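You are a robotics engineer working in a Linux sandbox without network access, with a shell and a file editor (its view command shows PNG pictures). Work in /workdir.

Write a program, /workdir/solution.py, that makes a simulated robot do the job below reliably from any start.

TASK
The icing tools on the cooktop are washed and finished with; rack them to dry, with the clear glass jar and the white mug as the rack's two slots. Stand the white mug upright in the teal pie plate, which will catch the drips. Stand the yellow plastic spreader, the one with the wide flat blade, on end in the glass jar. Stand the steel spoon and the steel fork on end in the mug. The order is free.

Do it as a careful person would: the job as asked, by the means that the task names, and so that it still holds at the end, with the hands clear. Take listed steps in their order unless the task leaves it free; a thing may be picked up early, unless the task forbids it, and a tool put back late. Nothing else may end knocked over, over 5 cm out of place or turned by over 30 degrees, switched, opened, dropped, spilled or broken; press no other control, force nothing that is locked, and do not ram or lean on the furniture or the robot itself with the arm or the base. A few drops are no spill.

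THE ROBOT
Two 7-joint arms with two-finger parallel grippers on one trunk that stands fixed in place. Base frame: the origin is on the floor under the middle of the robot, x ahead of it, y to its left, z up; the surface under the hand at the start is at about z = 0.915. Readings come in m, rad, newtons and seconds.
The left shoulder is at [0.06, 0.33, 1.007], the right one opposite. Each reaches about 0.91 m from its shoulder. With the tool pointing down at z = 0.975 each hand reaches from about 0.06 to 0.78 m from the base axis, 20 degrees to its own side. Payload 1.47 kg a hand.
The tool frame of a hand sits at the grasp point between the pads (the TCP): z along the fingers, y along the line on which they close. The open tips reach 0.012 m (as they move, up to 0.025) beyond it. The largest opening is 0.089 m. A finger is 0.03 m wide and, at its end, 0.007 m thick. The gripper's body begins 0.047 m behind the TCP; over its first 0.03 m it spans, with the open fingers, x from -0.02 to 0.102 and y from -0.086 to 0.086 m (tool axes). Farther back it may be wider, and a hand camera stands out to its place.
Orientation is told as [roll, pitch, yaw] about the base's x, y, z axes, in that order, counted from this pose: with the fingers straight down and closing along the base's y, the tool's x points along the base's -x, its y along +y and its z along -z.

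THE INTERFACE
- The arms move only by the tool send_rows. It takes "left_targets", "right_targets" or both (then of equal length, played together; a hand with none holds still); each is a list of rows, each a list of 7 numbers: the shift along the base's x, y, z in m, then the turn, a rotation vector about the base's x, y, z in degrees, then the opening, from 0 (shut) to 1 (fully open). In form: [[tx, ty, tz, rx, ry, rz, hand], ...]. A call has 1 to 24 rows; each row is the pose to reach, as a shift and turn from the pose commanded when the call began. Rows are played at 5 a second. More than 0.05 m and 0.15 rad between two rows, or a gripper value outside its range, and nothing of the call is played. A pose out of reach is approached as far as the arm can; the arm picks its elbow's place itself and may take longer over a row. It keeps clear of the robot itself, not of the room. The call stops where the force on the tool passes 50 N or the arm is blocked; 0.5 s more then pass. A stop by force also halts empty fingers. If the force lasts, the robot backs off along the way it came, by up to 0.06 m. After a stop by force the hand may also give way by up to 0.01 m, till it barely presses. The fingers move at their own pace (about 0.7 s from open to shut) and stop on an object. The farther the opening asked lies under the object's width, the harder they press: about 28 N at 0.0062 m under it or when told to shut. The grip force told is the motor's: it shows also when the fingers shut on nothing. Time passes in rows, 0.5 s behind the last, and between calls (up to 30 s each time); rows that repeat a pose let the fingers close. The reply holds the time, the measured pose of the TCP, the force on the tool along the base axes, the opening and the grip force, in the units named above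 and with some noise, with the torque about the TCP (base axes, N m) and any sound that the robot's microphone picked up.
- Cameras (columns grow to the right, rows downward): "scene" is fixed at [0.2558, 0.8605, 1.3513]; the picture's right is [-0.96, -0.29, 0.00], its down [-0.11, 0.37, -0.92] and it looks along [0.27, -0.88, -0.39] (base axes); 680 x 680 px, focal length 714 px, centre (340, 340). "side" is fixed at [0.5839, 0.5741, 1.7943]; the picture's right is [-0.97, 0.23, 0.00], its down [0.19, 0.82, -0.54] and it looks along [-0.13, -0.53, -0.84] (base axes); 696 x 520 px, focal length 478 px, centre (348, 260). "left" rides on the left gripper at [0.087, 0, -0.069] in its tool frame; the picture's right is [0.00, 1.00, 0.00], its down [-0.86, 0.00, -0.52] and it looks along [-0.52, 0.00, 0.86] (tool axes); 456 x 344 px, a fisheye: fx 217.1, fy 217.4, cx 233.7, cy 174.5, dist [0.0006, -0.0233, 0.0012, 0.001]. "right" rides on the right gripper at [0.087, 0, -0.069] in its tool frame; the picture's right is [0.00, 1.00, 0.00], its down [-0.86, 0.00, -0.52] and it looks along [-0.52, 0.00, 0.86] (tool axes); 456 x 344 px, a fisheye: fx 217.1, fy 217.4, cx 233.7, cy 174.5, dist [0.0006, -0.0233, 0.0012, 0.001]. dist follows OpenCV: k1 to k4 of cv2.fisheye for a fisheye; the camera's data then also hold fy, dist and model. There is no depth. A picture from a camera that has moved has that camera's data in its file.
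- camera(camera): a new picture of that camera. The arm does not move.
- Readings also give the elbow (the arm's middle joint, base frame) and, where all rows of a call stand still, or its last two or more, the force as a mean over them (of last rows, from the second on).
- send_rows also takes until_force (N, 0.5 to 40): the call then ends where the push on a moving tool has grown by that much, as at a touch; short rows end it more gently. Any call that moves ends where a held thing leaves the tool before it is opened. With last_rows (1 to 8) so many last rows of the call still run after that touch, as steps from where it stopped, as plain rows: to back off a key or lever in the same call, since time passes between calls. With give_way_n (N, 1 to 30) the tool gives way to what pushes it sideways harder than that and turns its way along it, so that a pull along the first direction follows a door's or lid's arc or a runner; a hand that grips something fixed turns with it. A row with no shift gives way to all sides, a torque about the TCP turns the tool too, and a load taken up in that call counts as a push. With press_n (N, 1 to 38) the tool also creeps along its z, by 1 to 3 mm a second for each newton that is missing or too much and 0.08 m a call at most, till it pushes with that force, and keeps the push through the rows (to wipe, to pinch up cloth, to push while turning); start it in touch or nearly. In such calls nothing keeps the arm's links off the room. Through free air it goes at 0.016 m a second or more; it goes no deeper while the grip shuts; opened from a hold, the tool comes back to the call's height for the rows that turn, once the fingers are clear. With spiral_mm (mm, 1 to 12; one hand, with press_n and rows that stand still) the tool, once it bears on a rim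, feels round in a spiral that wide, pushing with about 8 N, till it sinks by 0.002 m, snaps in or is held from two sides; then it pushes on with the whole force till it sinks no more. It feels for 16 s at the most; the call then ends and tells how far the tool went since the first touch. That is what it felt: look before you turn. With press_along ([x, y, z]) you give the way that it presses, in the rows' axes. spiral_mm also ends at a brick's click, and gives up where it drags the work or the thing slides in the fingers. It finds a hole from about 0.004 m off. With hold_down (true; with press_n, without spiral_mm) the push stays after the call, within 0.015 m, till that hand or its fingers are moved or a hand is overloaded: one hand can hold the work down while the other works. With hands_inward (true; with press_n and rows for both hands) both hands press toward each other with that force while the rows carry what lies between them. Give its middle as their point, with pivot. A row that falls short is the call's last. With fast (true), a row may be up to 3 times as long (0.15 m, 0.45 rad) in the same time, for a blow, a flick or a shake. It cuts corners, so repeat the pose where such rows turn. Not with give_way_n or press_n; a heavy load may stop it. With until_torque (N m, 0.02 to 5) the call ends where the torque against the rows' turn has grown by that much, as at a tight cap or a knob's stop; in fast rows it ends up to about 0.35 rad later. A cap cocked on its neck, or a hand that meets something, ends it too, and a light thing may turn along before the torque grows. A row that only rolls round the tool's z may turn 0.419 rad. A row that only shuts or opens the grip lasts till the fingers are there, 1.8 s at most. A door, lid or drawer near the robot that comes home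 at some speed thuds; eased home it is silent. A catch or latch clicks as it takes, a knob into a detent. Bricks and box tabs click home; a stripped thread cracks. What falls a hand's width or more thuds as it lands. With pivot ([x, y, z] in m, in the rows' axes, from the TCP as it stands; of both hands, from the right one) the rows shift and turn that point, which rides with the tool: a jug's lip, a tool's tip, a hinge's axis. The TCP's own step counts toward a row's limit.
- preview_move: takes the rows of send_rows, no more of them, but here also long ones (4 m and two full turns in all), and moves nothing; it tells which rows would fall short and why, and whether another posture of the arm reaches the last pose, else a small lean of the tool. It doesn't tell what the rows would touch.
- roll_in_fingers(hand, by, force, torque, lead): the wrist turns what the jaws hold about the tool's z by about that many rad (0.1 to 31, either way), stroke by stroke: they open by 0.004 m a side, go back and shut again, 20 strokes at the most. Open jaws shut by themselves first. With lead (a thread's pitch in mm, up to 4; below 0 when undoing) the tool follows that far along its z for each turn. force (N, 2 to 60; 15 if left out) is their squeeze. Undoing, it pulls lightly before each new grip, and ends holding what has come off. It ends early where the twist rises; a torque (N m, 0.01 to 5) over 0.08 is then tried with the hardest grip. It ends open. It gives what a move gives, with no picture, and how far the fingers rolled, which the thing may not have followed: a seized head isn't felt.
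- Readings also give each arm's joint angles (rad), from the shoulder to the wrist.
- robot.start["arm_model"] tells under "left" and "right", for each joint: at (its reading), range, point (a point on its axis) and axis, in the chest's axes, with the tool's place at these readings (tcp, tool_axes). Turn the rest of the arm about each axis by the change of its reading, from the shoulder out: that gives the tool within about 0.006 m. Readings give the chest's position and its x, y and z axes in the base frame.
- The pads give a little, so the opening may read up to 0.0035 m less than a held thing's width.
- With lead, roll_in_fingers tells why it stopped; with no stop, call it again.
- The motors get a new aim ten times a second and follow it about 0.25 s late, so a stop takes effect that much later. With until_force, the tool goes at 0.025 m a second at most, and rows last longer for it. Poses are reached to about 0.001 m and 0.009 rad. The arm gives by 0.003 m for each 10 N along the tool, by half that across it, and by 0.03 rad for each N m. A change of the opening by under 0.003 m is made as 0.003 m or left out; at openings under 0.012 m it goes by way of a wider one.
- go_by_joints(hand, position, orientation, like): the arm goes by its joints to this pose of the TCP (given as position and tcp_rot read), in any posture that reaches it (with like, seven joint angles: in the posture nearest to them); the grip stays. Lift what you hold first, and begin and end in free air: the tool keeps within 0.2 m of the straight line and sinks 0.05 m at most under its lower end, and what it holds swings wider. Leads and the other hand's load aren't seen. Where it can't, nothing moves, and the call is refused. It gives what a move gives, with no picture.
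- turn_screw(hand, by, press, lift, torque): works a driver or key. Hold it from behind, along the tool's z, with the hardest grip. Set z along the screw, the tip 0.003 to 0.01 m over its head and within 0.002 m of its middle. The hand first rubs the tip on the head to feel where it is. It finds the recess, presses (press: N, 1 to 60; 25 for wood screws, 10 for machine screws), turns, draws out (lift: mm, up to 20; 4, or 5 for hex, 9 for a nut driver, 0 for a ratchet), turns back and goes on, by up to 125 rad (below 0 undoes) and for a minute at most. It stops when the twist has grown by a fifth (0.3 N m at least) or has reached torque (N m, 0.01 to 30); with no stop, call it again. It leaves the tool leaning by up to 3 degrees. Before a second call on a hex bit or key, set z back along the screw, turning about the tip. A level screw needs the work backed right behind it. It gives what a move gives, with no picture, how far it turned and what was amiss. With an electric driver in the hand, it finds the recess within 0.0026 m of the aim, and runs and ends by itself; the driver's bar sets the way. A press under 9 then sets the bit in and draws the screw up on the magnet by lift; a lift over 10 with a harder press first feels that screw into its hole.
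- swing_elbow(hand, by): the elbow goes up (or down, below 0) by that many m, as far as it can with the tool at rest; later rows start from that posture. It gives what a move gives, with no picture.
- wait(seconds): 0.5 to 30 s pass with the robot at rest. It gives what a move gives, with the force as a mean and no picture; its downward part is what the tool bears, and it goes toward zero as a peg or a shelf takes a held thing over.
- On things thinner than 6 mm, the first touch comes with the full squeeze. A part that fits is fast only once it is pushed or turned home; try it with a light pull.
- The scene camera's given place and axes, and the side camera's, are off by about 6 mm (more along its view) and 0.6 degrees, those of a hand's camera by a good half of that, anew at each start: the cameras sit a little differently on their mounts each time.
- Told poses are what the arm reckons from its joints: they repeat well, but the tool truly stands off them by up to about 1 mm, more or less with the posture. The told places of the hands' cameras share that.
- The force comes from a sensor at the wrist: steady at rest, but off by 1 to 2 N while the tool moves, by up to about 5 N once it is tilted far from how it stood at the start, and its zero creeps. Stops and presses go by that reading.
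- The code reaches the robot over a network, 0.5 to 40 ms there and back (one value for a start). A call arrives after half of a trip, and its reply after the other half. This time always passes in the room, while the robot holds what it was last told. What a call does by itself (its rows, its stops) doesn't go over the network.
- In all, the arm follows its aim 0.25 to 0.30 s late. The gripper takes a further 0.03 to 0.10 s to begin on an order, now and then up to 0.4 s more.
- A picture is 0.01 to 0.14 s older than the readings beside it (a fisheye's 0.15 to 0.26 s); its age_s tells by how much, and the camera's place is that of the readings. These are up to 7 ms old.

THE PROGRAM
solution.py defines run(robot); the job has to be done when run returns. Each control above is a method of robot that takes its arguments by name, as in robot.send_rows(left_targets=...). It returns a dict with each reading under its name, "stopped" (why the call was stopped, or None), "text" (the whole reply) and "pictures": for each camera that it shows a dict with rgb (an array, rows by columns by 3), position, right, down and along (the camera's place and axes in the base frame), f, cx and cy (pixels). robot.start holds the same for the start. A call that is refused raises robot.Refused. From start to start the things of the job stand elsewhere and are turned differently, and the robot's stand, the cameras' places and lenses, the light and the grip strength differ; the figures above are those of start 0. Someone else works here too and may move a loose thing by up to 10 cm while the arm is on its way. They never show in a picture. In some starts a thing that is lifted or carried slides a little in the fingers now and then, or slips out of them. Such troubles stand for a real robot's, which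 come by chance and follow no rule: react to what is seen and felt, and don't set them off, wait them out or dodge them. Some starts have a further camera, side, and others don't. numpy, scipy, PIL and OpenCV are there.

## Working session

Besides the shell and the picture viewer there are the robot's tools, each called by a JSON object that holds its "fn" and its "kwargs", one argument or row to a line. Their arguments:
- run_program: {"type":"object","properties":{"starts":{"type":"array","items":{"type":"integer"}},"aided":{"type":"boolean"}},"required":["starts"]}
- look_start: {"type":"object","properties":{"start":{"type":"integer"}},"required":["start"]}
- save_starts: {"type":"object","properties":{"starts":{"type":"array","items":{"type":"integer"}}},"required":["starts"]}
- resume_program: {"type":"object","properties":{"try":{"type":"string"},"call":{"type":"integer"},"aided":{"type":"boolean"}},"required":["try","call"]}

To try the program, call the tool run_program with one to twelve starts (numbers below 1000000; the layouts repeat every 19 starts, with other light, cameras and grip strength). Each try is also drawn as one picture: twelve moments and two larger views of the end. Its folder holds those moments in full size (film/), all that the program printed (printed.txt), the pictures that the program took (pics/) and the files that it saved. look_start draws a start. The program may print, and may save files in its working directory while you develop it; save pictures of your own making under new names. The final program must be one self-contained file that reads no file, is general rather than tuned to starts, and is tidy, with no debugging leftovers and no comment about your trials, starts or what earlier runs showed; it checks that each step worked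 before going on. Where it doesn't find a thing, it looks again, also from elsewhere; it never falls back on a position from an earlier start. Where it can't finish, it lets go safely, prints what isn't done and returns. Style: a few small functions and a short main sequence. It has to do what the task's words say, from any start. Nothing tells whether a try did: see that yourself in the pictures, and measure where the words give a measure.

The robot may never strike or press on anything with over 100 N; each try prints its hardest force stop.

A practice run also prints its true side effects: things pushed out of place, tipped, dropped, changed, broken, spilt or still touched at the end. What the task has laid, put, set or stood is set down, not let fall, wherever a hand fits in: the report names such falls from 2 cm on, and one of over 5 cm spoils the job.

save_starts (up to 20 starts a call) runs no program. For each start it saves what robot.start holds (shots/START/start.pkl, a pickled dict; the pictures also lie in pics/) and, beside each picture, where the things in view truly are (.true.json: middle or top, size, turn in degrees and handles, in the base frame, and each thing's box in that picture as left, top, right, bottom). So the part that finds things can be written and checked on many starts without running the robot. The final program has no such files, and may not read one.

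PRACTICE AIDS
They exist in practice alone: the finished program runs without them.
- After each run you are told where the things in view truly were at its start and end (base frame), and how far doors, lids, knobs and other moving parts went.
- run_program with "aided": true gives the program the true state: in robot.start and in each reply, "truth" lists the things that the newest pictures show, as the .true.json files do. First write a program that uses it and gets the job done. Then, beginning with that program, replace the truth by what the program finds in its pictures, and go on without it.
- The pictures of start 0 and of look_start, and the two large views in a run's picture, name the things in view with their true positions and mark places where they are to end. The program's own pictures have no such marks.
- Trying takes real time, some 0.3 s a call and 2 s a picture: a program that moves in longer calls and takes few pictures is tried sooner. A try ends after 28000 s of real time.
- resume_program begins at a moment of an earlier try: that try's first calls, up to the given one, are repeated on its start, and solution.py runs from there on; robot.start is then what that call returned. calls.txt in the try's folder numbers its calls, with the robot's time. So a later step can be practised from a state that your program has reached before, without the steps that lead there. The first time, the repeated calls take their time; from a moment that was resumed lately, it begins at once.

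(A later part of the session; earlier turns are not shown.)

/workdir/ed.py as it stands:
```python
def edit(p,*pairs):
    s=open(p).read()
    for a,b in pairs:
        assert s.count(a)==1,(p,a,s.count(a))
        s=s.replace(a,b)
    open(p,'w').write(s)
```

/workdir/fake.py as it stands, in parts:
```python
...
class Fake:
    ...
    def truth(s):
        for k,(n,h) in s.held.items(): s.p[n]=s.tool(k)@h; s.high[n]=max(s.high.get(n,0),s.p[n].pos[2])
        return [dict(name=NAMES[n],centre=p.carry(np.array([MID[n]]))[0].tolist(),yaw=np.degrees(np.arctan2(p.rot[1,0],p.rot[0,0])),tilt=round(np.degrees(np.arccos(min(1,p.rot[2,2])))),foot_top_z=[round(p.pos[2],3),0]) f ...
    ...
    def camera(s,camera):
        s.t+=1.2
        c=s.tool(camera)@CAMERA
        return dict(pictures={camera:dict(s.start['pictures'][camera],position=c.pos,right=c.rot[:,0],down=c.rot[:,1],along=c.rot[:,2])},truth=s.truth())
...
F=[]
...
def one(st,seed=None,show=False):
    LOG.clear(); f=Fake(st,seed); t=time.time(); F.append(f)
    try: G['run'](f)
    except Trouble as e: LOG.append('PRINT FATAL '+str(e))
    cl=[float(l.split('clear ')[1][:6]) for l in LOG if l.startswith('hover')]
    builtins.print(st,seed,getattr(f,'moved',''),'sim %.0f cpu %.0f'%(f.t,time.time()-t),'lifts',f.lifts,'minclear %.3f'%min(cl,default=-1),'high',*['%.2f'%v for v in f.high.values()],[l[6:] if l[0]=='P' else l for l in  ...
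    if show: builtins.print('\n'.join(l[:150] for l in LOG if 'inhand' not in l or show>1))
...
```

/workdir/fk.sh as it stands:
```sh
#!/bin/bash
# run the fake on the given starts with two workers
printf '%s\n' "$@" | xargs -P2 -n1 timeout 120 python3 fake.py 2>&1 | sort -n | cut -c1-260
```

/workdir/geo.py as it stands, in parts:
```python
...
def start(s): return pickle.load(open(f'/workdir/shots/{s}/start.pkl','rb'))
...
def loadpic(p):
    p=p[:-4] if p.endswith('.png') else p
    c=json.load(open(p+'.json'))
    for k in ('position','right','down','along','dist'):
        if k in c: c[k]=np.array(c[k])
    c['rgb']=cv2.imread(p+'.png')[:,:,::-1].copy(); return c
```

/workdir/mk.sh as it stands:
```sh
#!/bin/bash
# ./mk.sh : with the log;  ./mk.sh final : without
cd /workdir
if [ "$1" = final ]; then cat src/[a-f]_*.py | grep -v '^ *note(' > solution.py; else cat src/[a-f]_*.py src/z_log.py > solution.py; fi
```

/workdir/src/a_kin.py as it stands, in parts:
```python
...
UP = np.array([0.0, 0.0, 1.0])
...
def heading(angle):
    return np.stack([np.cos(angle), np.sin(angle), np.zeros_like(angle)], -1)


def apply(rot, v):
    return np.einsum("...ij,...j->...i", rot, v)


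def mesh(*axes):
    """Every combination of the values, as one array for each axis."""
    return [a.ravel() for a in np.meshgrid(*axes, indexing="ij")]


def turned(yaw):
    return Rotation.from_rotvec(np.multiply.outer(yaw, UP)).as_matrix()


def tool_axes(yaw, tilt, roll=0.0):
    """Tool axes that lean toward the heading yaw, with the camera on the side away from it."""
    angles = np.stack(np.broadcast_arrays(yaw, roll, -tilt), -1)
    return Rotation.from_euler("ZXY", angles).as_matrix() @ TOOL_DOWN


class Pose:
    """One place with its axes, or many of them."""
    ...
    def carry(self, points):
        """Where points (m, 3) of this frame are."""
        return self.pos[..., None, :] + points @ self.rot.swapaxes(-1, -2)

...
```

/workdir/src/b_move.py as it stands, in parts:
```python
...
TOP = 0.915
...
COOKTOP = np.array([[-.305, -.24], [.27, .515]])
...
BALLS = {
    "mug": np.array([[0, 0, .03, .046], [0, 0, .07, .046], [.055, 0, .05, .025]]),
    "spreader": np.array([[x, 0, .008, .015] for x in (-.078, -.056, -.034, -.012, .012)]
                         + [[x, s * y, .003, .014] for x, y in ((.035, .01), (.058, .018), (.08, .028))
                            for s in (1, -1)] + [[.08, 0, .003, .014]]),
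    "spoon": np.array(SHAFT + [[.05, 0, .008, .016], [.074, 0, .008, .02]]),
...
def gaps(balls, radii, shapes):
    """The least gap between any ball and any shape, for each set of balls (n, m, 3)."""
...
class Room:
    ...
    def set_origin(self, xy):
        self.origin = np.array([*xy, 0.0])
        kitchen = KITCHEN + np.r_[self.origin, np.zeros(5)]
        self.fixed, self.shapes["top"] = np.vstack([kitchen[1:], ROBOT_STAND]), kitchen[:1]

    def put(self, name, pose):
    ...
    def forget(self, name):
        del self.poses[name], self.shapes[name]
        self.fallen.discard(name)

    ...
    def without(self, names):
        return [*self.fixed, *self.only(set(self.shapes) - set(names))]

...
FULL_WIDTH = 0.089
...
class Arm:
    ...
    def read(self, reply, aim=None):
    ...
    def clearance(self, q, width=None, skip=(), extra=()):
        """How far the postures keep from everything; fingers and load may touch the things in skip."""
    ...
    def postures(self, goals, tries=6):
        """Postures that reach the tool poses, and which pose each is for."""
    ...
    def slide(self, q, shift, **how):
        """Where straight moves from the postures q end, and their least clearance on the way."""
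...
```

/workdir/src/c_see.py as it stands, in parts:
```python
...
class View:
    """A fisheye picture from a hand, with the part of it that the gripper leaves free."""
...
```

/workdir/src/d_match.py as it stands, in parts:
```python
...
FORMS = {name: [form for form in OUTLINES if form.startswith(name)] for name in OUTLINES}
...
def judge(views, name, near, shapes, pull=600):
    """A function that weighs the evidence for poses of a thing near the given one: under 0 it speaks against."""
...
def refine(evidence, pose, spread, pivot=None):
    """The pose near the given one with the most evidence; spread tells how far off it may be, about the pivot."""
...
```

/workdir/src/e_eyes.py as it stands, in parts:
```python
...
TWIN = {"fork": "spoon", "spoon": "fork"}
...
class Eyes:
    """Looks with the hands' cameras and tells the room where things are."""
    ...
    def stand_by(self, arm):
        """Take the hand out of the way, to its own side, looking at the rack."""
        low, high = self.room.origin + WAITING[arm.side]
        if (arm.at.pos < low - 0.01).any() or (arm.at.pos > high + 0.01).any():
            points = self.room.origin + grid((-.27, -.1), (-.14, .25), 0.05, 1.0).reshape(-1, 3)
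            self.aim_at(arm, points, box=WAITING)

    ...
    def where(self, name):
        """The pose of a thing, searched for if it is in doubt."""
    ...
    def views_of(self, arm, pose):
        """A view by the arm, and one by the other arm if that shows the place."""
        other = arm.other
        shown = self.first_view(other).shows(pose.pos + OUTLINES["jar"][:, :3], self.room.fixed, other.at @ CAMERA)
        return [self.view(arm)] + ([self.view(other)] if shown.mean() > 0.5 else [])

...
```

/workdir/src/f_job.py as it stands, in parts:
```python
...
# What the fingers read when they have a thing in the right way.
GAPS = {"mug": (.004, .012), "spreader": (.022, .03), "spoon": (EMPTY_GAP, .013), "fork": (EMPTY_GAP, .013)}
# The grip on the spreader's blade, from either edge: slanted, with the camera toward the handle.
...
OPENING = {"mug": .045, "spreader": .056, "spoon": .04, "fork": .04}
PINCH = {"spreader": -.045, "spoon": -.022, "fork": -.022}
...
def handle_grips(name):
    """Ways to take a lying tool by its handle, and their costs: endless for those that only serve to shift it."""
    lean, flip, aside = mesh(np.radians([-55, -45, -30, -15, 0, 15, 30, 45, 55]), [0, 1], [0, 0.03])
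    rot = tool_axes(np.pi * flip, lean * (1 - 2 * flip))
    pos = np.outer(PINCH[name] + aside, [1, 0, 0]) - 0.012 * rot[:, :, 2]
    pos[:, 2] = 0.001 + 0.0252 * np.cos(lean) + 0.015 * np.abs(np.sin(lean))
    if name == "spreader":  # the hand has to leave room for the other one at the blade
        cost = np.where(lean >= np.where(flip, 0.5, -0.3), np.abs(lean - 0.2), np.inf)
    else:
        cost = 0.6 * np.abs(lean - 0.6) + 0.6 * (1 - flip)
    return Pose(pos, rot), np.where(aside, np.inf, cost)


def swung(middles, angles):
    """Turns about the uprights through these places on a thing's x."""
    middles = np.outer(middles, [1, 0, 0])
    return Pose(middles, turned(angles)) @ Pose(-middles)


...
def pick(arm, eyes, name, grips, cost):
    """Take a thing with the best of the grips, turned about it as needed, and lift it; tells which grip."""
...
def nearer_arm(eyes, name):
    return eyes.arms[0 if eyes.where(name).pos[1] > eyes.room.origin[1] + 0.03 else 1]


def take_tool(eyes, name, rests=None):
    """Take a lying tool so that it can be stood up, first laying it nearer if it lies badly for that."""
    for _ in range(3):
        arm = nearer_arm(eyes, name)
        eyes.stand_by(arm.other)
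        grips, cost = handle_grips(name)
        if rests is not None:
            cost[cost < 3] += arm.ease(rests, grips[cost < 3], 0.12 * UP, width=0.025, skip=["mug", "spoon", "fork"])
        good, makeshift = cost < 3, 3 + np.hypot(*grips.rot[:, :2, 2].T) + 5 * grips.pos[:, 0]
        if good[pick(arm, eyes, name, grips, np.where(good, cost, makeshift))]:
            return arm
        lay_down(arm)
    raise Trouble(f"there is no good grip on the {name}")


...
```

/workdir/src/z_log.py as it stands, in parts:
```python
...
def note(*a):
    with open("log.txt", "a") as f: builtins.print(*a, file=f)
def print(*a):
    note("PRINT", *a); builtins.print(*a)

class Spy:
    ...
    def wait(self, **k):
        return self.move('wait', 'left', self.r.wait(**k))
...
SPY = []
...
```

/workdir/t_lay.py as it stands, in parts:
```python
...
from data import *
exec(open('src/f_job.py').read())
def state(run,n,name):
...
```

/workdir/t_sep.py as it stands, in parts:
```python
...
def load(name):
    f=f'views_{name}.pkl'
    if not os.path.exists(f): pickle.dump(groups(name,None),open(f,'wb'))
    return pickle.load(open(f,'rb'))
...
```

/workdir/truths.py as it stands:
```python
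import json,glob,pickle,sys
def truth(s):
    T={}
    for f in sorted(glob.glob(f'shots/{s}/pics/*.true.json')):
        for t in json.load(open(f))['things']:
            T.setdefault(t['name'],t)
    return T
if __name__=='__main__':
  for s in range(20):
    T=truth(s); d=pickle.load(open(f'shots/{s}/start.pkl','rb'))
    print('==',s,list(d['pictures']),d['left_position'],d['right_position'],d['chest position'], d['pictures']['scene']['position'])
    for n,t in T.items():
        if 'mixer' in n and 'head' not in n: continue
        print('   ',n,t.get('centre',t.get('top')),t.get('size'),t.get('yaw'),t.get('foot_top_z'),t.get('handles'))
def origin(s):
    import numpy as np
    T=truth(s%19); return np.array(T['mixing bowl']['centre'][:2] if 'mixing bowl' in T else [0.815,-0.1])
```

View /workdir/viz/m3003.jpg

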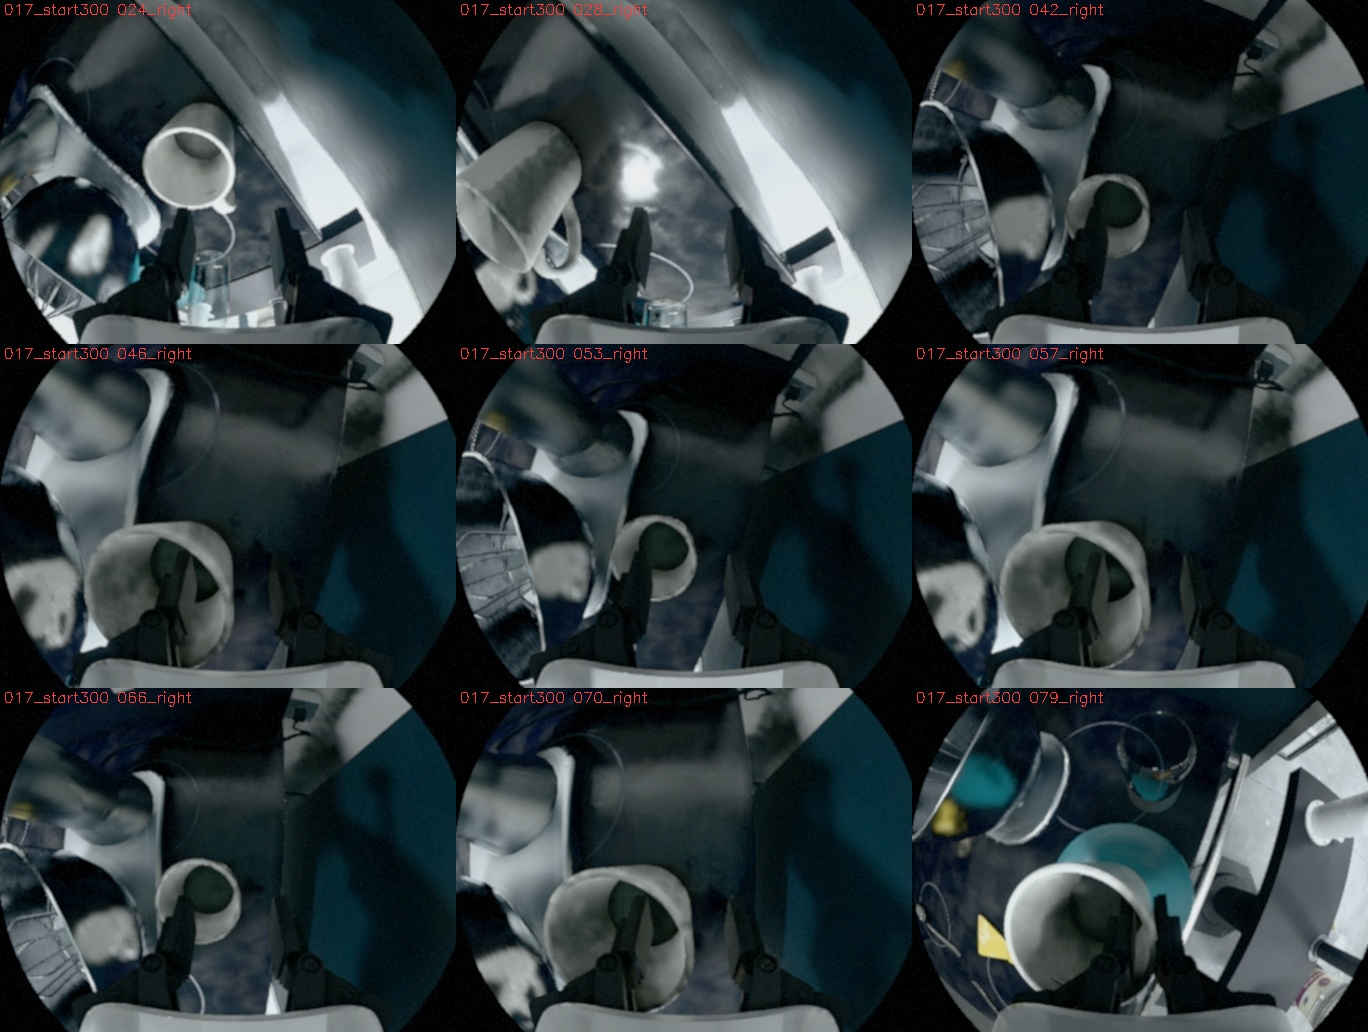

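```bash
cd /workdir && cp solution.py old/solution_017.py && cat > solution.py <<'E'
def run(robot):
    print(robot.start["text"][:1500])
    r = robot.wait(seconds=1.0)
    print({k: r[k] for k in r if k.startswith("right_") and "joint" not in k})
    robot.camera(camera="right")
E
cat > t_far.py <<'E'
import fake,sys
from fake import *
def case(st,name,xy,yaw,show=0):
    init=Fake.__init__
    def new(s,st,seed=None):
        init(s,st); s.p[name]=Pose([*xy,TOP],turned(np.radians(yaw))); s.start=dict(s.start,truth=s.truth())
    Fake.__init__=new
    try: one(st,None,show)
    finally: Fake.__init__=init
if __name__=='__main__':
    case(3006%19,'spoon',(.84,.071),56,int(sys.argv[1]))
E
timeout 300 python3 t_far.py 0 | cut -c1-400
```

```text
4 None  sim 225 cpu 14 lifts 6 minclear 0.013 high 1.18 1.24 1.15 1.13 []
```

{"fn": "resume_program", "kwargs": {
  "try": "017_start3003",
  "call": 38,
  "aided": true
}}

```text
start 3003: the program ran to its end; ended at 82 s after 2 calls; force stops 0; side effects: mug range is still touched; picture: runs/018_start3003/film.png
truly, at the start (base frame, m): mug middle [0.677, -0.301, 0.962], turned 173.0 degrees; pie plate middle [0.489, -0.006, 0.93], turned -169.0 degrees; plastic spreader middle [0.62, 0.163, 0.923], turned 6.0 degrees; cream jar top [0.5, -0.155, 0.919], turned -90.0 degrees; spoon middle [0.861, 0.253, 0.924], turned -7.0 degrees; mug range top [0.695, -0.303, 0.922], turned 173.0 degrees; fork middle [0.642, 0.353, 0.926], turned 152.0 degrees; glass jar middle [0.5, -0.155, 0.982], turned -90.0 degrees; silver mixer whisk middle [0.715, -0.1, 1.076], turned to -0.0 degrees (shut 0.0, open 360.0); mixing bowl middle [0.715, -0.1, 1.026], turned -90.0 degrees
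truly, at the end (base frame, m): mug middle [0.75, -0.24, 0.963], turned 163.0 degrees; pie plate middle [0.489, -0.006, 0.93], turned -169.0 degrees; plastic spreader middle [0.62, 0.163, 0.923], turned 6.0 degrees; cream jar top [0.5, -0.155, 0.919], turned -90.0 degrees; spoon middle [0.861, 0.253, 0.924], turned -7.0 degrees; mug range top [0.768, -0.245, 0.922], turned 163.0 degrees; fork middle [0.642, 0.353, 0.926], turned 152.0 degrees; stand mixer middle [0.77, -0.1, 1.052], turned -90.0 degrees; mixing bowl middle [0.715, -0.1, 1.026], turned -90.0 degrees; silver mixer whisk middle [0.715, -0.1, 1.076], turned to -0.0 degrees (shut 0.0, open 360.0); back right burner knob middle [1.008, -0.275, 1.095], turned to 0.0 degrees (shut 0.0, open 270.0); front right burner knob middle [1.008, -0.18, 1.095], turned to 0.0 degrees (shut 0.0, open 270.0); silver mixer cord middle [1.027, -0.306, 0.88]; glass jar middle [0.5, -0.155, 0.982], turned -90.0 degrees; silver mixer head middle [0.78, -0.1, 1.258], turned to -0.0 degrees (shut 0.0, open 50.0); oven dial middle [1.009, -0.05, 1.09], turned to 0.0 degrees (shut 0.0, open 280.0)
truly, parts that move: silver mixer whisk turns from 0 (shut) to 360 (open) degrees: -0 at the start, -0 to -0 on the way, -0 at the end; silver mixer head turns from 0 (shut) to 50 (open) degrees: -0 at the start, -0 to -0 on the way, -0 at the end; silver mixer speed dial turns from 0 (shut) to 120 (open) degrees: 0 at the start, 0 to 0 on the way, 0 at the end; front left burner knob turns from 0 (shut) to 270 (open) degrees: 0 at the start, 0 to 0 on the way, 0 at the end; back left burner knob turns from 0 (shut) to 270 (open) degrees: 0 at the start, 0 to 0 on the way, 0 at the end; back right burner knob turns from 0 (shut) to 270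 (open) degrees: 0 at the start, 0 to 0 on the way, 0 at the end; front right burner knob turns from 0 (shut) to 270 (open) degrees: 0 at the start, 0 to 0 on the way, 0 at the end; oven dial turns from 0 (shut) to 280 (open) degrees: 0 at the start, 0 to 0 on the way, 0 at the end
time: 80.0
left_position: [0.3674, 0.264, 1.2067]
left_tcp_rot: [0.0, 0.778, 2.011]
left_contact_force: [-0.3, -0.3, -0.8]
left_mean force: [-0.4, -0.25, -0.66]
left_torque: [-0.04, -0.06, 0.04]
left_finger_gap: 0.0889
left_finger_force: 0.2
left_joint angles: [0.024, -0.766, -0.209, 2.217, 0.599, 1.445, -1.283]
left_elbow: [-0.106, 0.3449, 1.2541]
right_position: [0.7743, -0.278, 0.9951]
right_tcp_rot: [-0.007, 0.52, -2.855]
right_contact_force: [-0.2, 0.6, 0.4]
right_mean force: [0.1, 0.58, 0.5]
right_torque: [0.11, 0.23, 0.03]
right_finger_gap: 0.0121
right_finger_force: 27.9
right_joint angles: [0.058, 0.496, -0.014, 1.485, 0.215, 0.665, -0.377]
right_elbow: [0.2451, -0.3201, 1.2403]
right joints allow a turn about the tool's z of: [3.84, -3.142]
chest position: [0.0, -0.0, 1.007]
chest axes: [[1.0, 0.0, 0.0], [0.0, 1.0, 0.0], [0.0, 0.0, 1.0]]
{'right_position': [0.7743, -0.278, 0.9951], 'right_tcp_rot': [-0.007, 0.522, -2.855], 'right_contact_force': [-0.1, 0.4, 0.1], 'right_mean force': [-0.2, 0.62, 0.33], 'right_torque': [0.11, 0.22, 0.04], 'right_finger_gap': 0.0121, 'right_finger_force': 27.7, 'right_elbow': [0.2451, -0.3201, 1.2403]}
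```

```bash
cd /workdir && ./mk.sh final && cat truths.py geo.py | head -60; python3 -c "
from truths import *
print(origin(4))"; tail -32 runs/017_start3006/calls.txt | tr '\n' ';'; ls runs/017_start3006/pics | grep png | tail -14 | tr '\n' ' '
```

```text
import json,glob,pickle,sys
def truth(s):
    T={}
    for f in sorted(glob.glob(f'shots/{s}/pics/*.true.json')):
        for t in json.load(open(f))['things']:
            T.setdefault(t['name'],t)
    return T
if __name__=='__main__':
  for s in range(20):
    T=truth(s); d=pickle.load(open(f'shots/{s}/start.pkl','rb'))
    print('==',s,list(d['pictures']),d['left_position'],d['right_position'],d['chest position'], d['pictures']['scene']['position'])
    for n,t in T.items():
        if 'mixer' in n and 'head' not in n: continue
        print('   ',n,t.get('centre',t.get('top')),t.get('size'),t.get('yaw'),t.get('foot_top_z'),t.get('handles'))
def origin(s):
    import numpy as np
    T=truth(s%19); return np.array(T['mixing bowl']['centre'][:2] if 'mixing bowl' in T else [0.815,-0.1])
import numpy as np,cv2,pickle,json
def project(c,P):
    d=np.asarray(P,float)-c['position']
    x,y,z=d@np.asarray(c['right']),d@np.asarray(c['down']),d@np.asarray(c['along'])
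    if c.get('model')=='fisheye':
        r=np.hypot(x,y)+1e-12; t=np.arctan2(r,z); k=c['dist']; t2=t*t
        s=t*(1+t2*(k[0]+t2*(k[1]+t2*(k[2]+t2*k[3]))))/r
        return np.stack([c['cx']+c['f']*x*s,c['cy']+c['fy']*y*s],-1)
    z=np.maximum(z,1e-3)
    return np.stack([c['cx']+c['f']*x/z,c['cy']+c.get('fy',c['f'])*y/z],-1)
def ray(c,u,v):
    x=(np.asarray(u,float)-c['cx'])/c['f']; y=(np.asarray(v,float)-c['cy'])/c.get('fy',c['f'])
    if c.get('model')=='fisheye':
        rd=np.hypot(x,y)+1e-12; t=rd.copy(); k=c['dist']
        for _ in range(10):
            t2=t*t; t=rd/(1+t2*(k[0]+t2*(k[1]+t2*(k[2]+t2*k[3]))))
        x,y,z=x/rd*np.sin(t),y/rd*np.sin(t),np.cos(t)
    else: z=np.ones_like(x)
    d=x[...,None]*np.asarray(c['right'])+y[...,None]*np.asarray(c['down'])+z[...,None]*np.asarray(c['along'])
    return d/np.linalg.norm(d,axis=-1,keepdims=True)
def hit(c,u,v,val,ax=2):
    d=ray(c,u,v); p=np.asarray(c['position'])
    return p+d*((val-p[ax])/d[...,ax])[...,None]
def ortho(c,x0,x1,y0,y1,z,res):
    xs=np.arange(x1,x0,-res); ys=np.arange(y1,y0,-res)
    X,Y=np.meshgrid(xs,ys,indexing='ij')
    uv=project(c,np.stack([X,Y,np.full_like(X,z)],-1)).astype(np.float32)
    return cv2.remap(c['rgb'],uv[...,0],uv[...,1],cv2.INTER_LINEAR)
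def start(s): return pickle.load(open(f'/workdir/shots/{s}/start.pkl','rb'))
def gam(im,g=0.5): return (255*(im/255.)**g).astype(np.uint8)
def save(n,im): cv2.imwrite(n,im[:,:,::-1] if im.ndim==3 else im)
def loadpic(p):
    p=p[:-4] if p.endswith('.png') else p
    c=json.load(open(p+'.json'))
    for k in ('position','right','down','along','dist'):
        if k in c: c[k]=np.array(c[k])
    c['rgb']=cv2.imread(p+'.png')[:,:,::-1].copy(); return c
[ 0.765 -0.15 ]
117 191.0 s send_rows;118 191.8 s send_rows;119 192.9 s send_rows;120 193.7 s send_rows;121 195.0 s send_rows;122 195.8 s send_rows;123 197.0 s send_rows;124 197.7 s send_rows;125 199.0 s send_rows;126 199.8 s send_rows;127 203.0 s go_by_joints;128 206.1 s go_by_joints;129 206.1 s camera;130 206.1 s camera;131 208.2 s send_rows;132 209.0 s send_rows;133 210.2 s send_rows;134 210.9 s send_rows;135 212.1 s send_rows;136 212.9 s send_rows;137 214.1 s send_rows;138 214.9 s send_rows;139 216.1 s send_rows;140 216.8 s send_rows;141 218.0 s send_rows;142 218.8 s send_rows;143 220.0 s send_rows;144 220.7 s send_rows;145 221.9 s send_rows;146 222.6 s send_rows;147 222.7 s camera;148 222.7 s camera;109_left.png 110_right.png 113_left.png 114_right.png 118_left.png 119_right.png 124_left.png 127_left.png 133_left.png 135_left.png 154_left.png 155_right.png 173_left.png 174_right.png 
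```

{"fn": "save_starts", "kwargs": {
  "starts": [3006]
}}

```text
shots/3006: start.pkl, pics/000_scene.true.json, pics/000_right.true.json, pics/000_left.true.json, pics/000_side.true.json
```

```bash
cd /workdir && cat > t_3006.py <<'E'
import fake,sys,json
from fake import *
from geo import loadpic
d='runs/017_start3006/pics/'
f=Fake(3006); F.append(f)
class R: pass
spy=Spy(f); SPY.append(spy)
e=Eyes(spy); room=e.room; room.set_origin(f.o[:2])
room.put('plate',Pose([.56,.005,TOP])); room.put('mug',Pose([.564,0,.919],turned(np.pi))); room.put('jar',Pose([.58,-.153,TOP]))
up=Rotation.from_euler("y", -np.pi / 2).as_matrix(); room.put('spreader',Pose([.581,-.151,1.009],turned(-1.9)@up))
R_=turned(np.radians(-145))@Rotation.from_euler("y", 62, degrees=True).as_matrix(); room.put('fork',Pose([.585,.015,1.007],R_)@Pose([0,0,-.011]))
V=[View(loadpic(d+n),'left',.04) for n in('133_left','135_left')]
T=Pose([.84,.071,TOP],turned(np.radians(56)))
fits=[refine(judge(V,form,T,[]),T,[.003,.003,0,0,0,.03]) for form in FORMS['spoon']]
for p,ev in fits: builtins.print(p.pos,np.degrees(np.arctan2(p.rot[1,0],p.rot[0,0])),ev)
arm=e.arms[0]; e.stand_by(e.arms[1])
def feas(T,name='spoon'):
    room.put(name,T)
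    grips,cost=handle_grips(name)
    which,angle=mesh(np.arange(len(cost)),np.radians([0,15,-15,30,-30,45,-45]))
    sw=swung((grips.pos + 0.012 * grips.rot[:, :, 2])[which, 0],angle); opt=sw@grips[which]
    back=0.03*UP-0.06*opt.rot[:,:,2]; width=np.minimum(.04/np.cos(angle)+0.015*np.abs(np.tan(angle)),FULL_WIDTH)
    q,w=arm.postures(T@opt)
    if not len(q): builtins.print('no posture'); return
    q2,least=arm.slide(q,apply(T.rot,back)[w],width=width[w],skip=[name,'top'])
    builtins.print(len(q),'postures; ok',(least>.003).sum(),'best',np.sort(least)[::-1][:5].round(3))
    for i in np.argsort(-least)[:6]:
        g=grips[which[w[i]]]; builtins.print('   angle %.0f z',np.degrees(angle[w[i]]).round(),(T@opt).rot[w[i],:,2].round(2),'x',g.pos[0].round(3),least[i].round(3),'q4',q[i,3].round(2),'clear at goal',arm.clearance(q[i][None],width[w[i]],skip=[name,'top']).round(3))
for dx,dyaw in((0,0),(.003,0),(0,3),(-.003,-3)): feas(Pose(T.pos+[dx,0,0],turned(np.radians(56+dyaw))))
E
python3 t_3006.py
```

```text
[0.84144164 0.07172811 0.915     ] 52.86890560939872 0.08263285211801626
[0.84339746 0.06965813 0.915     ] 54.49139540214738 -0.09205570807671325
89 postures; ok 0 best [-0.006 -0.008 -0.009 -0.012 -0.013]
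   angle %.0f z -45.0 [ 0.69  0.13 -0.71] x -0.0 -0.006 q4 1.0 clear at goal [-0.006]
   angle %.0f z -45.0 [ 0.69  0.13 -0.71] x -0.0 -0.008 q4 1.01 clear at goal [-0.008]
   angle %.0f z -45.0 [ 0.69  0.13 -0.71] x -0.0 -0.009 q4 1.02 clear at goal [-0.009]
   angle %.0f z -45.0 [ 0.69  0.13 -0.71] x -0.0 -0.012 q4 1.03 clear at goal [-0.012]
   angle %.0f z -45.0 [ 0.69  0.13 -0.71] x -0.0 -0.013 q4 1.04 clear at goal [-0.013]
   angle %.0f z -45.0 [ 0.69  0.13 -0.71] x -0.0 -0.014 q4 1.05 clear at goal [-0.014]
89 postures; ok 0 best [-0.008 -0.009 -0.011 -0.011 -0.014]
   angle %.0f z -45.0 [ 0.69  0.13 -0.71] x -0.0 -0.008 q4 0.99 clear at goal [-0.008]
   angle %.0f z -45.0 [ 0.69  0.13 -0.71] x -0.0 -0.009 q4 0.99 clear at goal [-0.009]
   angle %.0f z -45.0 [ 0.69  0.13 -0.71] x -0.0 -0.011 q4 1.0 clear at goal [-0.011]
   angle %.0f z -45.0 [ 0.69  0.13 -0.71] x -0.0 -0.011 q4 1.0 clear at goal [-0.011]
   angle %.0f z -45.0 [ 0.69  0.13 -0.71] x -0.0 -0.014 q4 1.02 clear at goal [-0.014]
   angle %.0f z -45.0 [ 0.69  0.13 -0.71] x -0.0 -0.017 q4 1.03 clear at goal [-0.017]
81 postures; ok 0 best [-0.014 -0.021 -0.022 -0.022 -0.022]
   angle %.0f z -45.0 [ 0.69  0.17 -0.71] x -0.0 -0.014 q4 0.96 clear at goal [-0.014]
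   angle %.0f z -45.0 [ 0.69  0.17 -0.71] x -0.0 -0.021 q4 0.99 clear at goal [-0.021]
   angle %.0f z -45.0 [ 0.69  0.17 -0.71] x -0.0 -0.022 q4 1.0 clear at goal [-0.022]
   angle %.0f z -45.0 [ 0.79  0.2  -0.57] x -0.032 -0.022 q4 1.14 clear at goal [-0.022]
   angle %.0f z -45.0 [ 0.79  0.2  -0.57] x -0.032 -0.022 q4 1.14 clear at goal [-0.022]
   angle %.0f z -45.0 [ 0.79  0.2  -0.57] x -0.032 -0.022 q4 1.14 clear at goal [-0.022]
102 postures; ok 0 best [-0.008 -0.008 -0.008 -0.009 -0.009]
   angle %.0f z -45.0 [ 0.7   0.1  -0.71] x -0.0 -0.008 q4 1.12 clear at goal [-0.008]
   angle %.0f z -45.0 [ 0.7   0.1  -0.71] x -0.0 -0.008 q4 1.07 clear at goal [-0.008]
   angle %.0f z -45.0 [ 0.7   0.1  -0.71] x -0.0 -0.008 q4 1.1 clear at goal [-0.008]
   angle %.0f z -45.0 [ 0.7   0.1  -0.71] x -0.0 -0.009 q4 1.12 clear at goal [-0.009]
   angle %.0f z -45.0 [ 0.5   0.07 -0.87] x -0.028 -0.009 q4 0.59 clear at goal [-0.009]
   angle %.0f z -45.0 [ 0.5   0.07 -0.87] x -0.028 -0.01 q4 0.6 clear at goal [-0.01]
```

```bash
cd /workdir && cat > t_feas.py <<'E'
import fake,sys,json,pickle
from fake import *
def feas(e,name,T,asides=(0,.03),tries=6):
    room=e.room; room.put(name,T); out=[]
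    for arm in e.arms:
        if arm is not nearer_arm(e,name): continue
        lean, flip, aside = mesh(np.radians([-55, -45, -30, -15, 0, 15, 30, 45, 55]), [0, 1], asides)
        rot = tool_axes(np.pi * flip, lean * (1 - 2 * flip))
        pos = np.outer(PINCH[name] + aside, [1, 0, 0]) - 0.012 * rot[:, :, 2]
        pos[:, 2] = 0.001 + 0.0252 * np.cos(lean) + 0.015 * np.abs(np.sin(lean)); grips=Pose(pos,rot)
        which,angle=mesh(np.arange(len(lean)),np.radians([0,15,-15,30,-30,45,-45]))
        sw=swung((grips.pos + 0.012 * grips.rot[:, :, 2])[which, 0],angle); opt=sw@grips[which]
        back=0.03*UP-0.06*opt.rot[:,:,2]; width=np.minimum(OPENING[name]/np.cos(angle)+0.015*np.abs(np.tan(angle)),FULL_WIDTH)
        q,w=arm.postures(T@opt,tries)
        if not len(q): return -1
        return arm.slide(q,apply(T.rot,back)[w],width=width[w],skip=[name,'top','other arm'])[1].max()
def shifted(rng,room,n,p0,o):
    while True:
        p=p0+rng.uniform(.05,.1)*heading(rng.uniform(0,7)); p.rot=turned(rng.uniform(-.3,.3))@p.rot
        b=BALLS[n]; P=p.carry(b[:,:3])
        if gaps(P[None],b[:,3],room.without([n,'top']))[0]>.005 and (P[:,:2]-b[:,3:]-o[:2]>COOKTOP[0]).all() and (P[:,:2]+b[:,3:]-o[:2]<COOKTOP[1]).all(): return p
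if __name__=='__main__':
  rows=[]
  for st in range(int(sys.argv[1]),19,2):
    f=Fake(st); F.append(f); spy=Spy(f); SPY.append(spy); e=Eyes(spy); room=e.room; room.set_origin(f.o[:2]); rng=np.random.default_rng(st)
    for n in('spoon','fork','spreader'):
      for k in range(12):
        for m,p in f.p.items(): room.put(m,p)
        room.put('mug',Pose(f.p['plate'].pos+.004*UP,turned(rng.uniform(0,7))))
        if n!='spreader': room.put('spreader',Pose(f.p['jar'].pos+.094*UP,turned(rng.uniform(0,7))@Rotation.from_euler("y", -np.pi / 2).as_matrix()))
        T=shifted(rng,room,n,f.p[n],f.o); r=[feas(e,n,T),feas(e,n,T,(0,.03,-.04,.05))]
        if n!='spreader':
            a=rng.uniform(0,7); room.put(TWIN[n],Pose(f.p['plate'].pos+.092*UP-.025*heading(a),turned(a)@Rotation.from_euler("y", 62, degrees=True).as_matrix())@Pose([0,0,-.011]))
            r+=[feas(e,n,T),feas(e,n,T,(0,.03,-.04,.05))]
        rows.append((st,n,T.pos[:2]-f.o[:2],np.degrees(np.arctan2(T.rot[1,0],T.rot[0,0])),r))
  pickle.dump(rows,open(f'feas{sys.argv[1]}.pkl','wb'))
E
timeout 560 python3 t_feas.py 0 & timeout 560 python3 t_feas.py 1; wait; python3 - <<'E'
import pickle,numpy as np
R=pickle.load(open('/workdir/feas0.pkl','rb'))+pickle.load(open('/workdir/feas1.pkl','rb'))
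for n in('spoon','fork','spreader'):
    X=np.array([r[4] for r in R if r[1]==n]); print(n,len(X),(X<.004).sum(0))
for r in R:
    if min(r[4])<.004: print(r[0],r[1],r[2].round(2),round(r[3]),np.round(r[4],3))
E
```

```text
spoon 228 [2 2 2 2]
fork 228 [1 0 1 0]
spreader 228 [8 2]
0 spreader [0.06 0.14] -179 [0.003 0.003]
0 spreader [0.07 0.12] 171 [-0.009 -0.006]
8 spreader [-0.14  0.26] -16 [-0.007  0.018]
10 spreader [-0.16  0.26] -12 [-0.005  0.021]
14 spreader [-0.17  0.27] 154 [-0.002  0.017]
18 spreader [0.1  0.14] 173 [0.004 0.006]
3 spoon [0.24 0.24] 90 [-0.01 -0.01 -0.01 -0.01]
5 spreader [-0.2   0.25] 2 [0.004 0.03 ]
9 spoon [0.24 0.25] 87 [-0.008 -0.009 -0.008 -0.009]
11 fork [0.17 0.43] 41 [-1.     0.039 -1.     0.039]
13 spreader [-0.11  0.4 ] -13 [0.001 0.016]
```

```bash
cd /workdir && cat > t_feas2.py <<'E'
import pickle
from t_feas import *
R=pickle.load(open('/workdir/feas0.pkl','rb'))+pickle.load(open('/workdir/feas1.pkl','rb'))
up=Rotation.from_euler("y", -np.pi / 2).as_matrix()
def scene(st):
    f=Fake(st); F.append(f); spy=Spy(f); SPY.append(spy); e=Eyes(spy); e.room.set_origin(f.o[:2])
    for m,p in f.p.items(): e.room.put(m,p)
    return f,e
f,e=scene(4); room=e.room
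room.put('plate',Pose([.56,.005,TOP])); room.put('mug',Pose([.564,0,.919],turned(np.pi))); room.put('jar',Pose([.58,-.153,TOP]))
room.put('spreader',Pose([.581,-.151,1.009],turned(-1.9)@up))
room.put('fork',Pose([.585,.015,1.007],turned(np.radians(-145))@Rotation.from_euler("y", 62, degrees=True).as_matrix())@Pose([0,0,-.011]))
T=Pose([.84,.071,TOP],turned(np.radians(56)))
for a in(0,.03,.04,.05,.06,.086,-.04): builtins.print('3006',a,[round(float(feas(e,'spoon',T,(a,),12)),3) for _ in range(2)])
room.forget('fork'); builtins.print('no fork',[round(float(feas(e,'spoon',T,(a,))),3) for a in(0,.03)])
for st,n,xy,yaw,r in R:
    if min(r)<.004:
        f,e=scene(st); e.room.put('mug',Pose(f.p['plate'].pos+.004*UP,turned(1.)))
        if n!='spreader': e.room.put('spreader',Pose(f.p['jar'].pos+.094*UP,up))
        T=Pose([*(xy+f.o[:2]),TOP],turned(np.radians(yaw)))
        builtins.print(st,n,xy.round(2),round(yaw),[(a,round(float(feas(e,n,T,(a,))),3)) for a in(-.04,-.03,0,.03,.045)])
E
timeout 500 python3 t_feas2.py
```

```text
3006 0 [-0.023, -0.025]
3006 0.03 [-0.006, -0.006]
3006 0.04 [-0.001, -0.005]
3006 0.05 [0.006, 0.006]
3006 0.06 [0.013, 0.013]
3006 0.086 [0.029, 0.033]
3006 -0.04 [0.02, 0.02]
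no fork [0.002, 0.027]
0 spreader [0.06 0.14] -179 [(-0.04, 0.003), (-0.03, 0.003), (0, 0.003), (0.03, 0.003), (0.045, 0.003)]
0 spreader [0.07 0.12] 171 [(-0.04, -0.02), (-0.03, -0.019), (0, -0.014), (0.03, -0.009), (0.045, -0.007)]
8 spreader [-0.14  0.26] -16 [(-0.04, 0.018), (-0.03, 0.011), (0, -0.007), (0.03, -0.007), (0.045, 0.001)]
10 spreader [-0.16  0.26] -12 [(-0.04, 0.021), (-0.03, 0.014), (0, -0.005), (0.03, -0.011), (0.045, -0.003)]
14 spreader [-0.17  0.27] 154 [(-0.04, 0.012), (-0.03, 0.007), (0, -0.002), (0.03, -0.013), (0.045, -0.006)]
18 spreader [0.1  0.14] 173 [(-0.04, -1.0), (-0.03, -1.0), (0, -0.004), (0.03, 0.004), (0.045, 0.005)]
3 spoon [0.24 0.24] 90 [(-0.04, -0.01), (-0.03, -0.01), (0, -0.01), (0.03, -0.01), (0.045, -0.01)]
5 spreader [-0.2   0.25] 2 [(-0.04, 0.03), (-0.03, 0.022), (0, 0.004), (0.03, -0.006), (0.045, 0.001)]
9 spoon [0.24 0.25] 87 [(-0.04, -1.0), (-0.03, -1.0), (0, -0.022), (0.03, -0.009), (0.045, -0.01)]
11 fork [0.17 0.43] 41 [(-0.04, 0.039), (-0.03, 0.02), (0, -1.0), (0.03, -1.0), (0.045, -1.0)]
13 spreader [-0.11  0.4 ] -13 [(-0.04, -0.004), (-0.03, -0.004), (0, -0.004), (0.03, 0.001), (0.045, 0.012)]
```

```bash
cd /workdir && python3 - <<'E'
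from ed import edit
edit('src/f_job.py',
('"mug": (.004, .012)','"mug": (.004, .017)'),
('''    """Ways to take a lying tool by its handle, and their costs: endless for those that only serve to shift it."""
    lean, flip, aside = mesh(np.radians([-55, -45, -30, -15, 0, 15, 30, 45, 55]), [0, 1], [0, 0.03])''',
'''    """Ways to take a lying tool by its handle, with their costs for standing it up and for only shifting it."""
    lean, flip, aside = mesh(np.radians([-55, -45, -30, -15, 0, 15, 30, 45, 55]), [0, 1], [0, 0.03, -0.035])'''),
('''    return Pose(pos, rot), np.where(aside, np.inf, cost)
''','''    return Pose(pos, rot), np.where(aside, np.inf, cost), np.abs(np.sin(lean)) + np.maximum(5 * aside, -30 * aside)
'''),
('''        grips, cost = handle_grips(name)
''','''        grips, cost, makeshift = handle_grips(name)
'''),
('''        good, makeshift = cost < 3, 3 + np.hypot(*grips.rot[:, :2, 2].T) + 5 * grips.pos[:, 0]
        if good[pick(arm, eyes, name, grips, np.where(good, cost, makeshift))]:''',
'''        good = cost < 3
        if good[pick(arm, eyes, name, grips, np.where(good, cost, 3 + makeshift))]:'''))
E
./fk.sh 0 2 11 18 4:1 8:2; ./mk.sh; cat >> solution.py <<'E'

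_hg, _calls = handle_grips, {}
def handle_grips(name):
    g, c, m = _hg(name); k = (len(SPY), name); _calls[k] = _calls.get(k, 0) + 1
    if _calls[k] == 1:
        end = np.arange(len(c)) % 3 == 2
        lean = np.hypot(*g.rot[:, :2, 2].T)
        note("FORCED", name)
        return g, np.where(np.arange(len(c)) == 0, 2.999, np.inf) if False else c * 0 + 2.99 + np.where(np.isfinite(c), 50 * (np.arange(len(c)) != np.nanargmin(c)), np.inf), np.where(end, m - 4 + 2 * np.abs(lean - (0.7 if name != "fork" else 0)), 50)
    return g, c, m
E
python3 - <<'E'
s=open('/workdir/solution.py').read()
a=s.index('        return g, np.where(np.arange(len(c)) == 0'); b=s.index('\n',a)
s=s[:a]+'''        first = np.arange(len(c)) == np.argmin(c)
        return g, np.where(first, 2.999, np.inf), np.where(end, m - 6 + 2 * np.abs(lean - (0.7 if name != "fork" else 0)), 50)'''+s[b:]
open('/workdir/solution.py','w').write(s); import ast; ast.parse(s)
E
tail -14 solution.py
```

```text
0 None  sim 205 cpu 17 lifts 5 minclear 0.005 high 1.17 1.19 1.15 1.16 []
2 None  sim 253 cpu 19 lifts 7 minclear 0.007 high 1.18 1.21 1.17 1.13 []
4 1 spoon sim 199 cpu 14 lifts 5 minclear 0.011 high 1.18 1.21 1.15 1.21 []
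8 2 fork sim 199 cpu 9 lifts 5 minclear 0.015 high 1.14 1.26 1.20 1.13 []
11 None  sim 236 cpu 14 lifts 6 minclear 0.013 high 1.18 1.20 1.14 1.13 []
18 None  sim 236 cpu 15 lifts 6 minclear 0.015 high 1.18 1.19 1.17 1.13 []
for m, t in (('get_bearings', 'survey'), ('where', 'search'), ('confirm', 'confirm'), ('check_hold', 'hold spreader'), ('racked', 'racked')): tagged(m, t)
def run(robot):
    SPY.append(Spy(robot)); _run(SPY[-1])

_hg, _calls = handle_grips, {}
def handle_grips(name):
    g, c, m = _hg(name); k = (len(SPY), name); _calls[k] = _calls.get(k, 0) + 1
    if _calls[k] == 1:
        end = np.arange(len(c)) % 3 == 2
        lean = np.hypot(*g.rot[:, :2, 2].T)
        note("FORCED", name)
        first = np.arange(len(c)) == np.argmin(c)
        return g, np.where(first, 2.999, np.inf), np.where(end, m - 6 + 2 * np.abs(lean - (0.7 if name != "fork" else 0)), 50)
    return g, c, m
```

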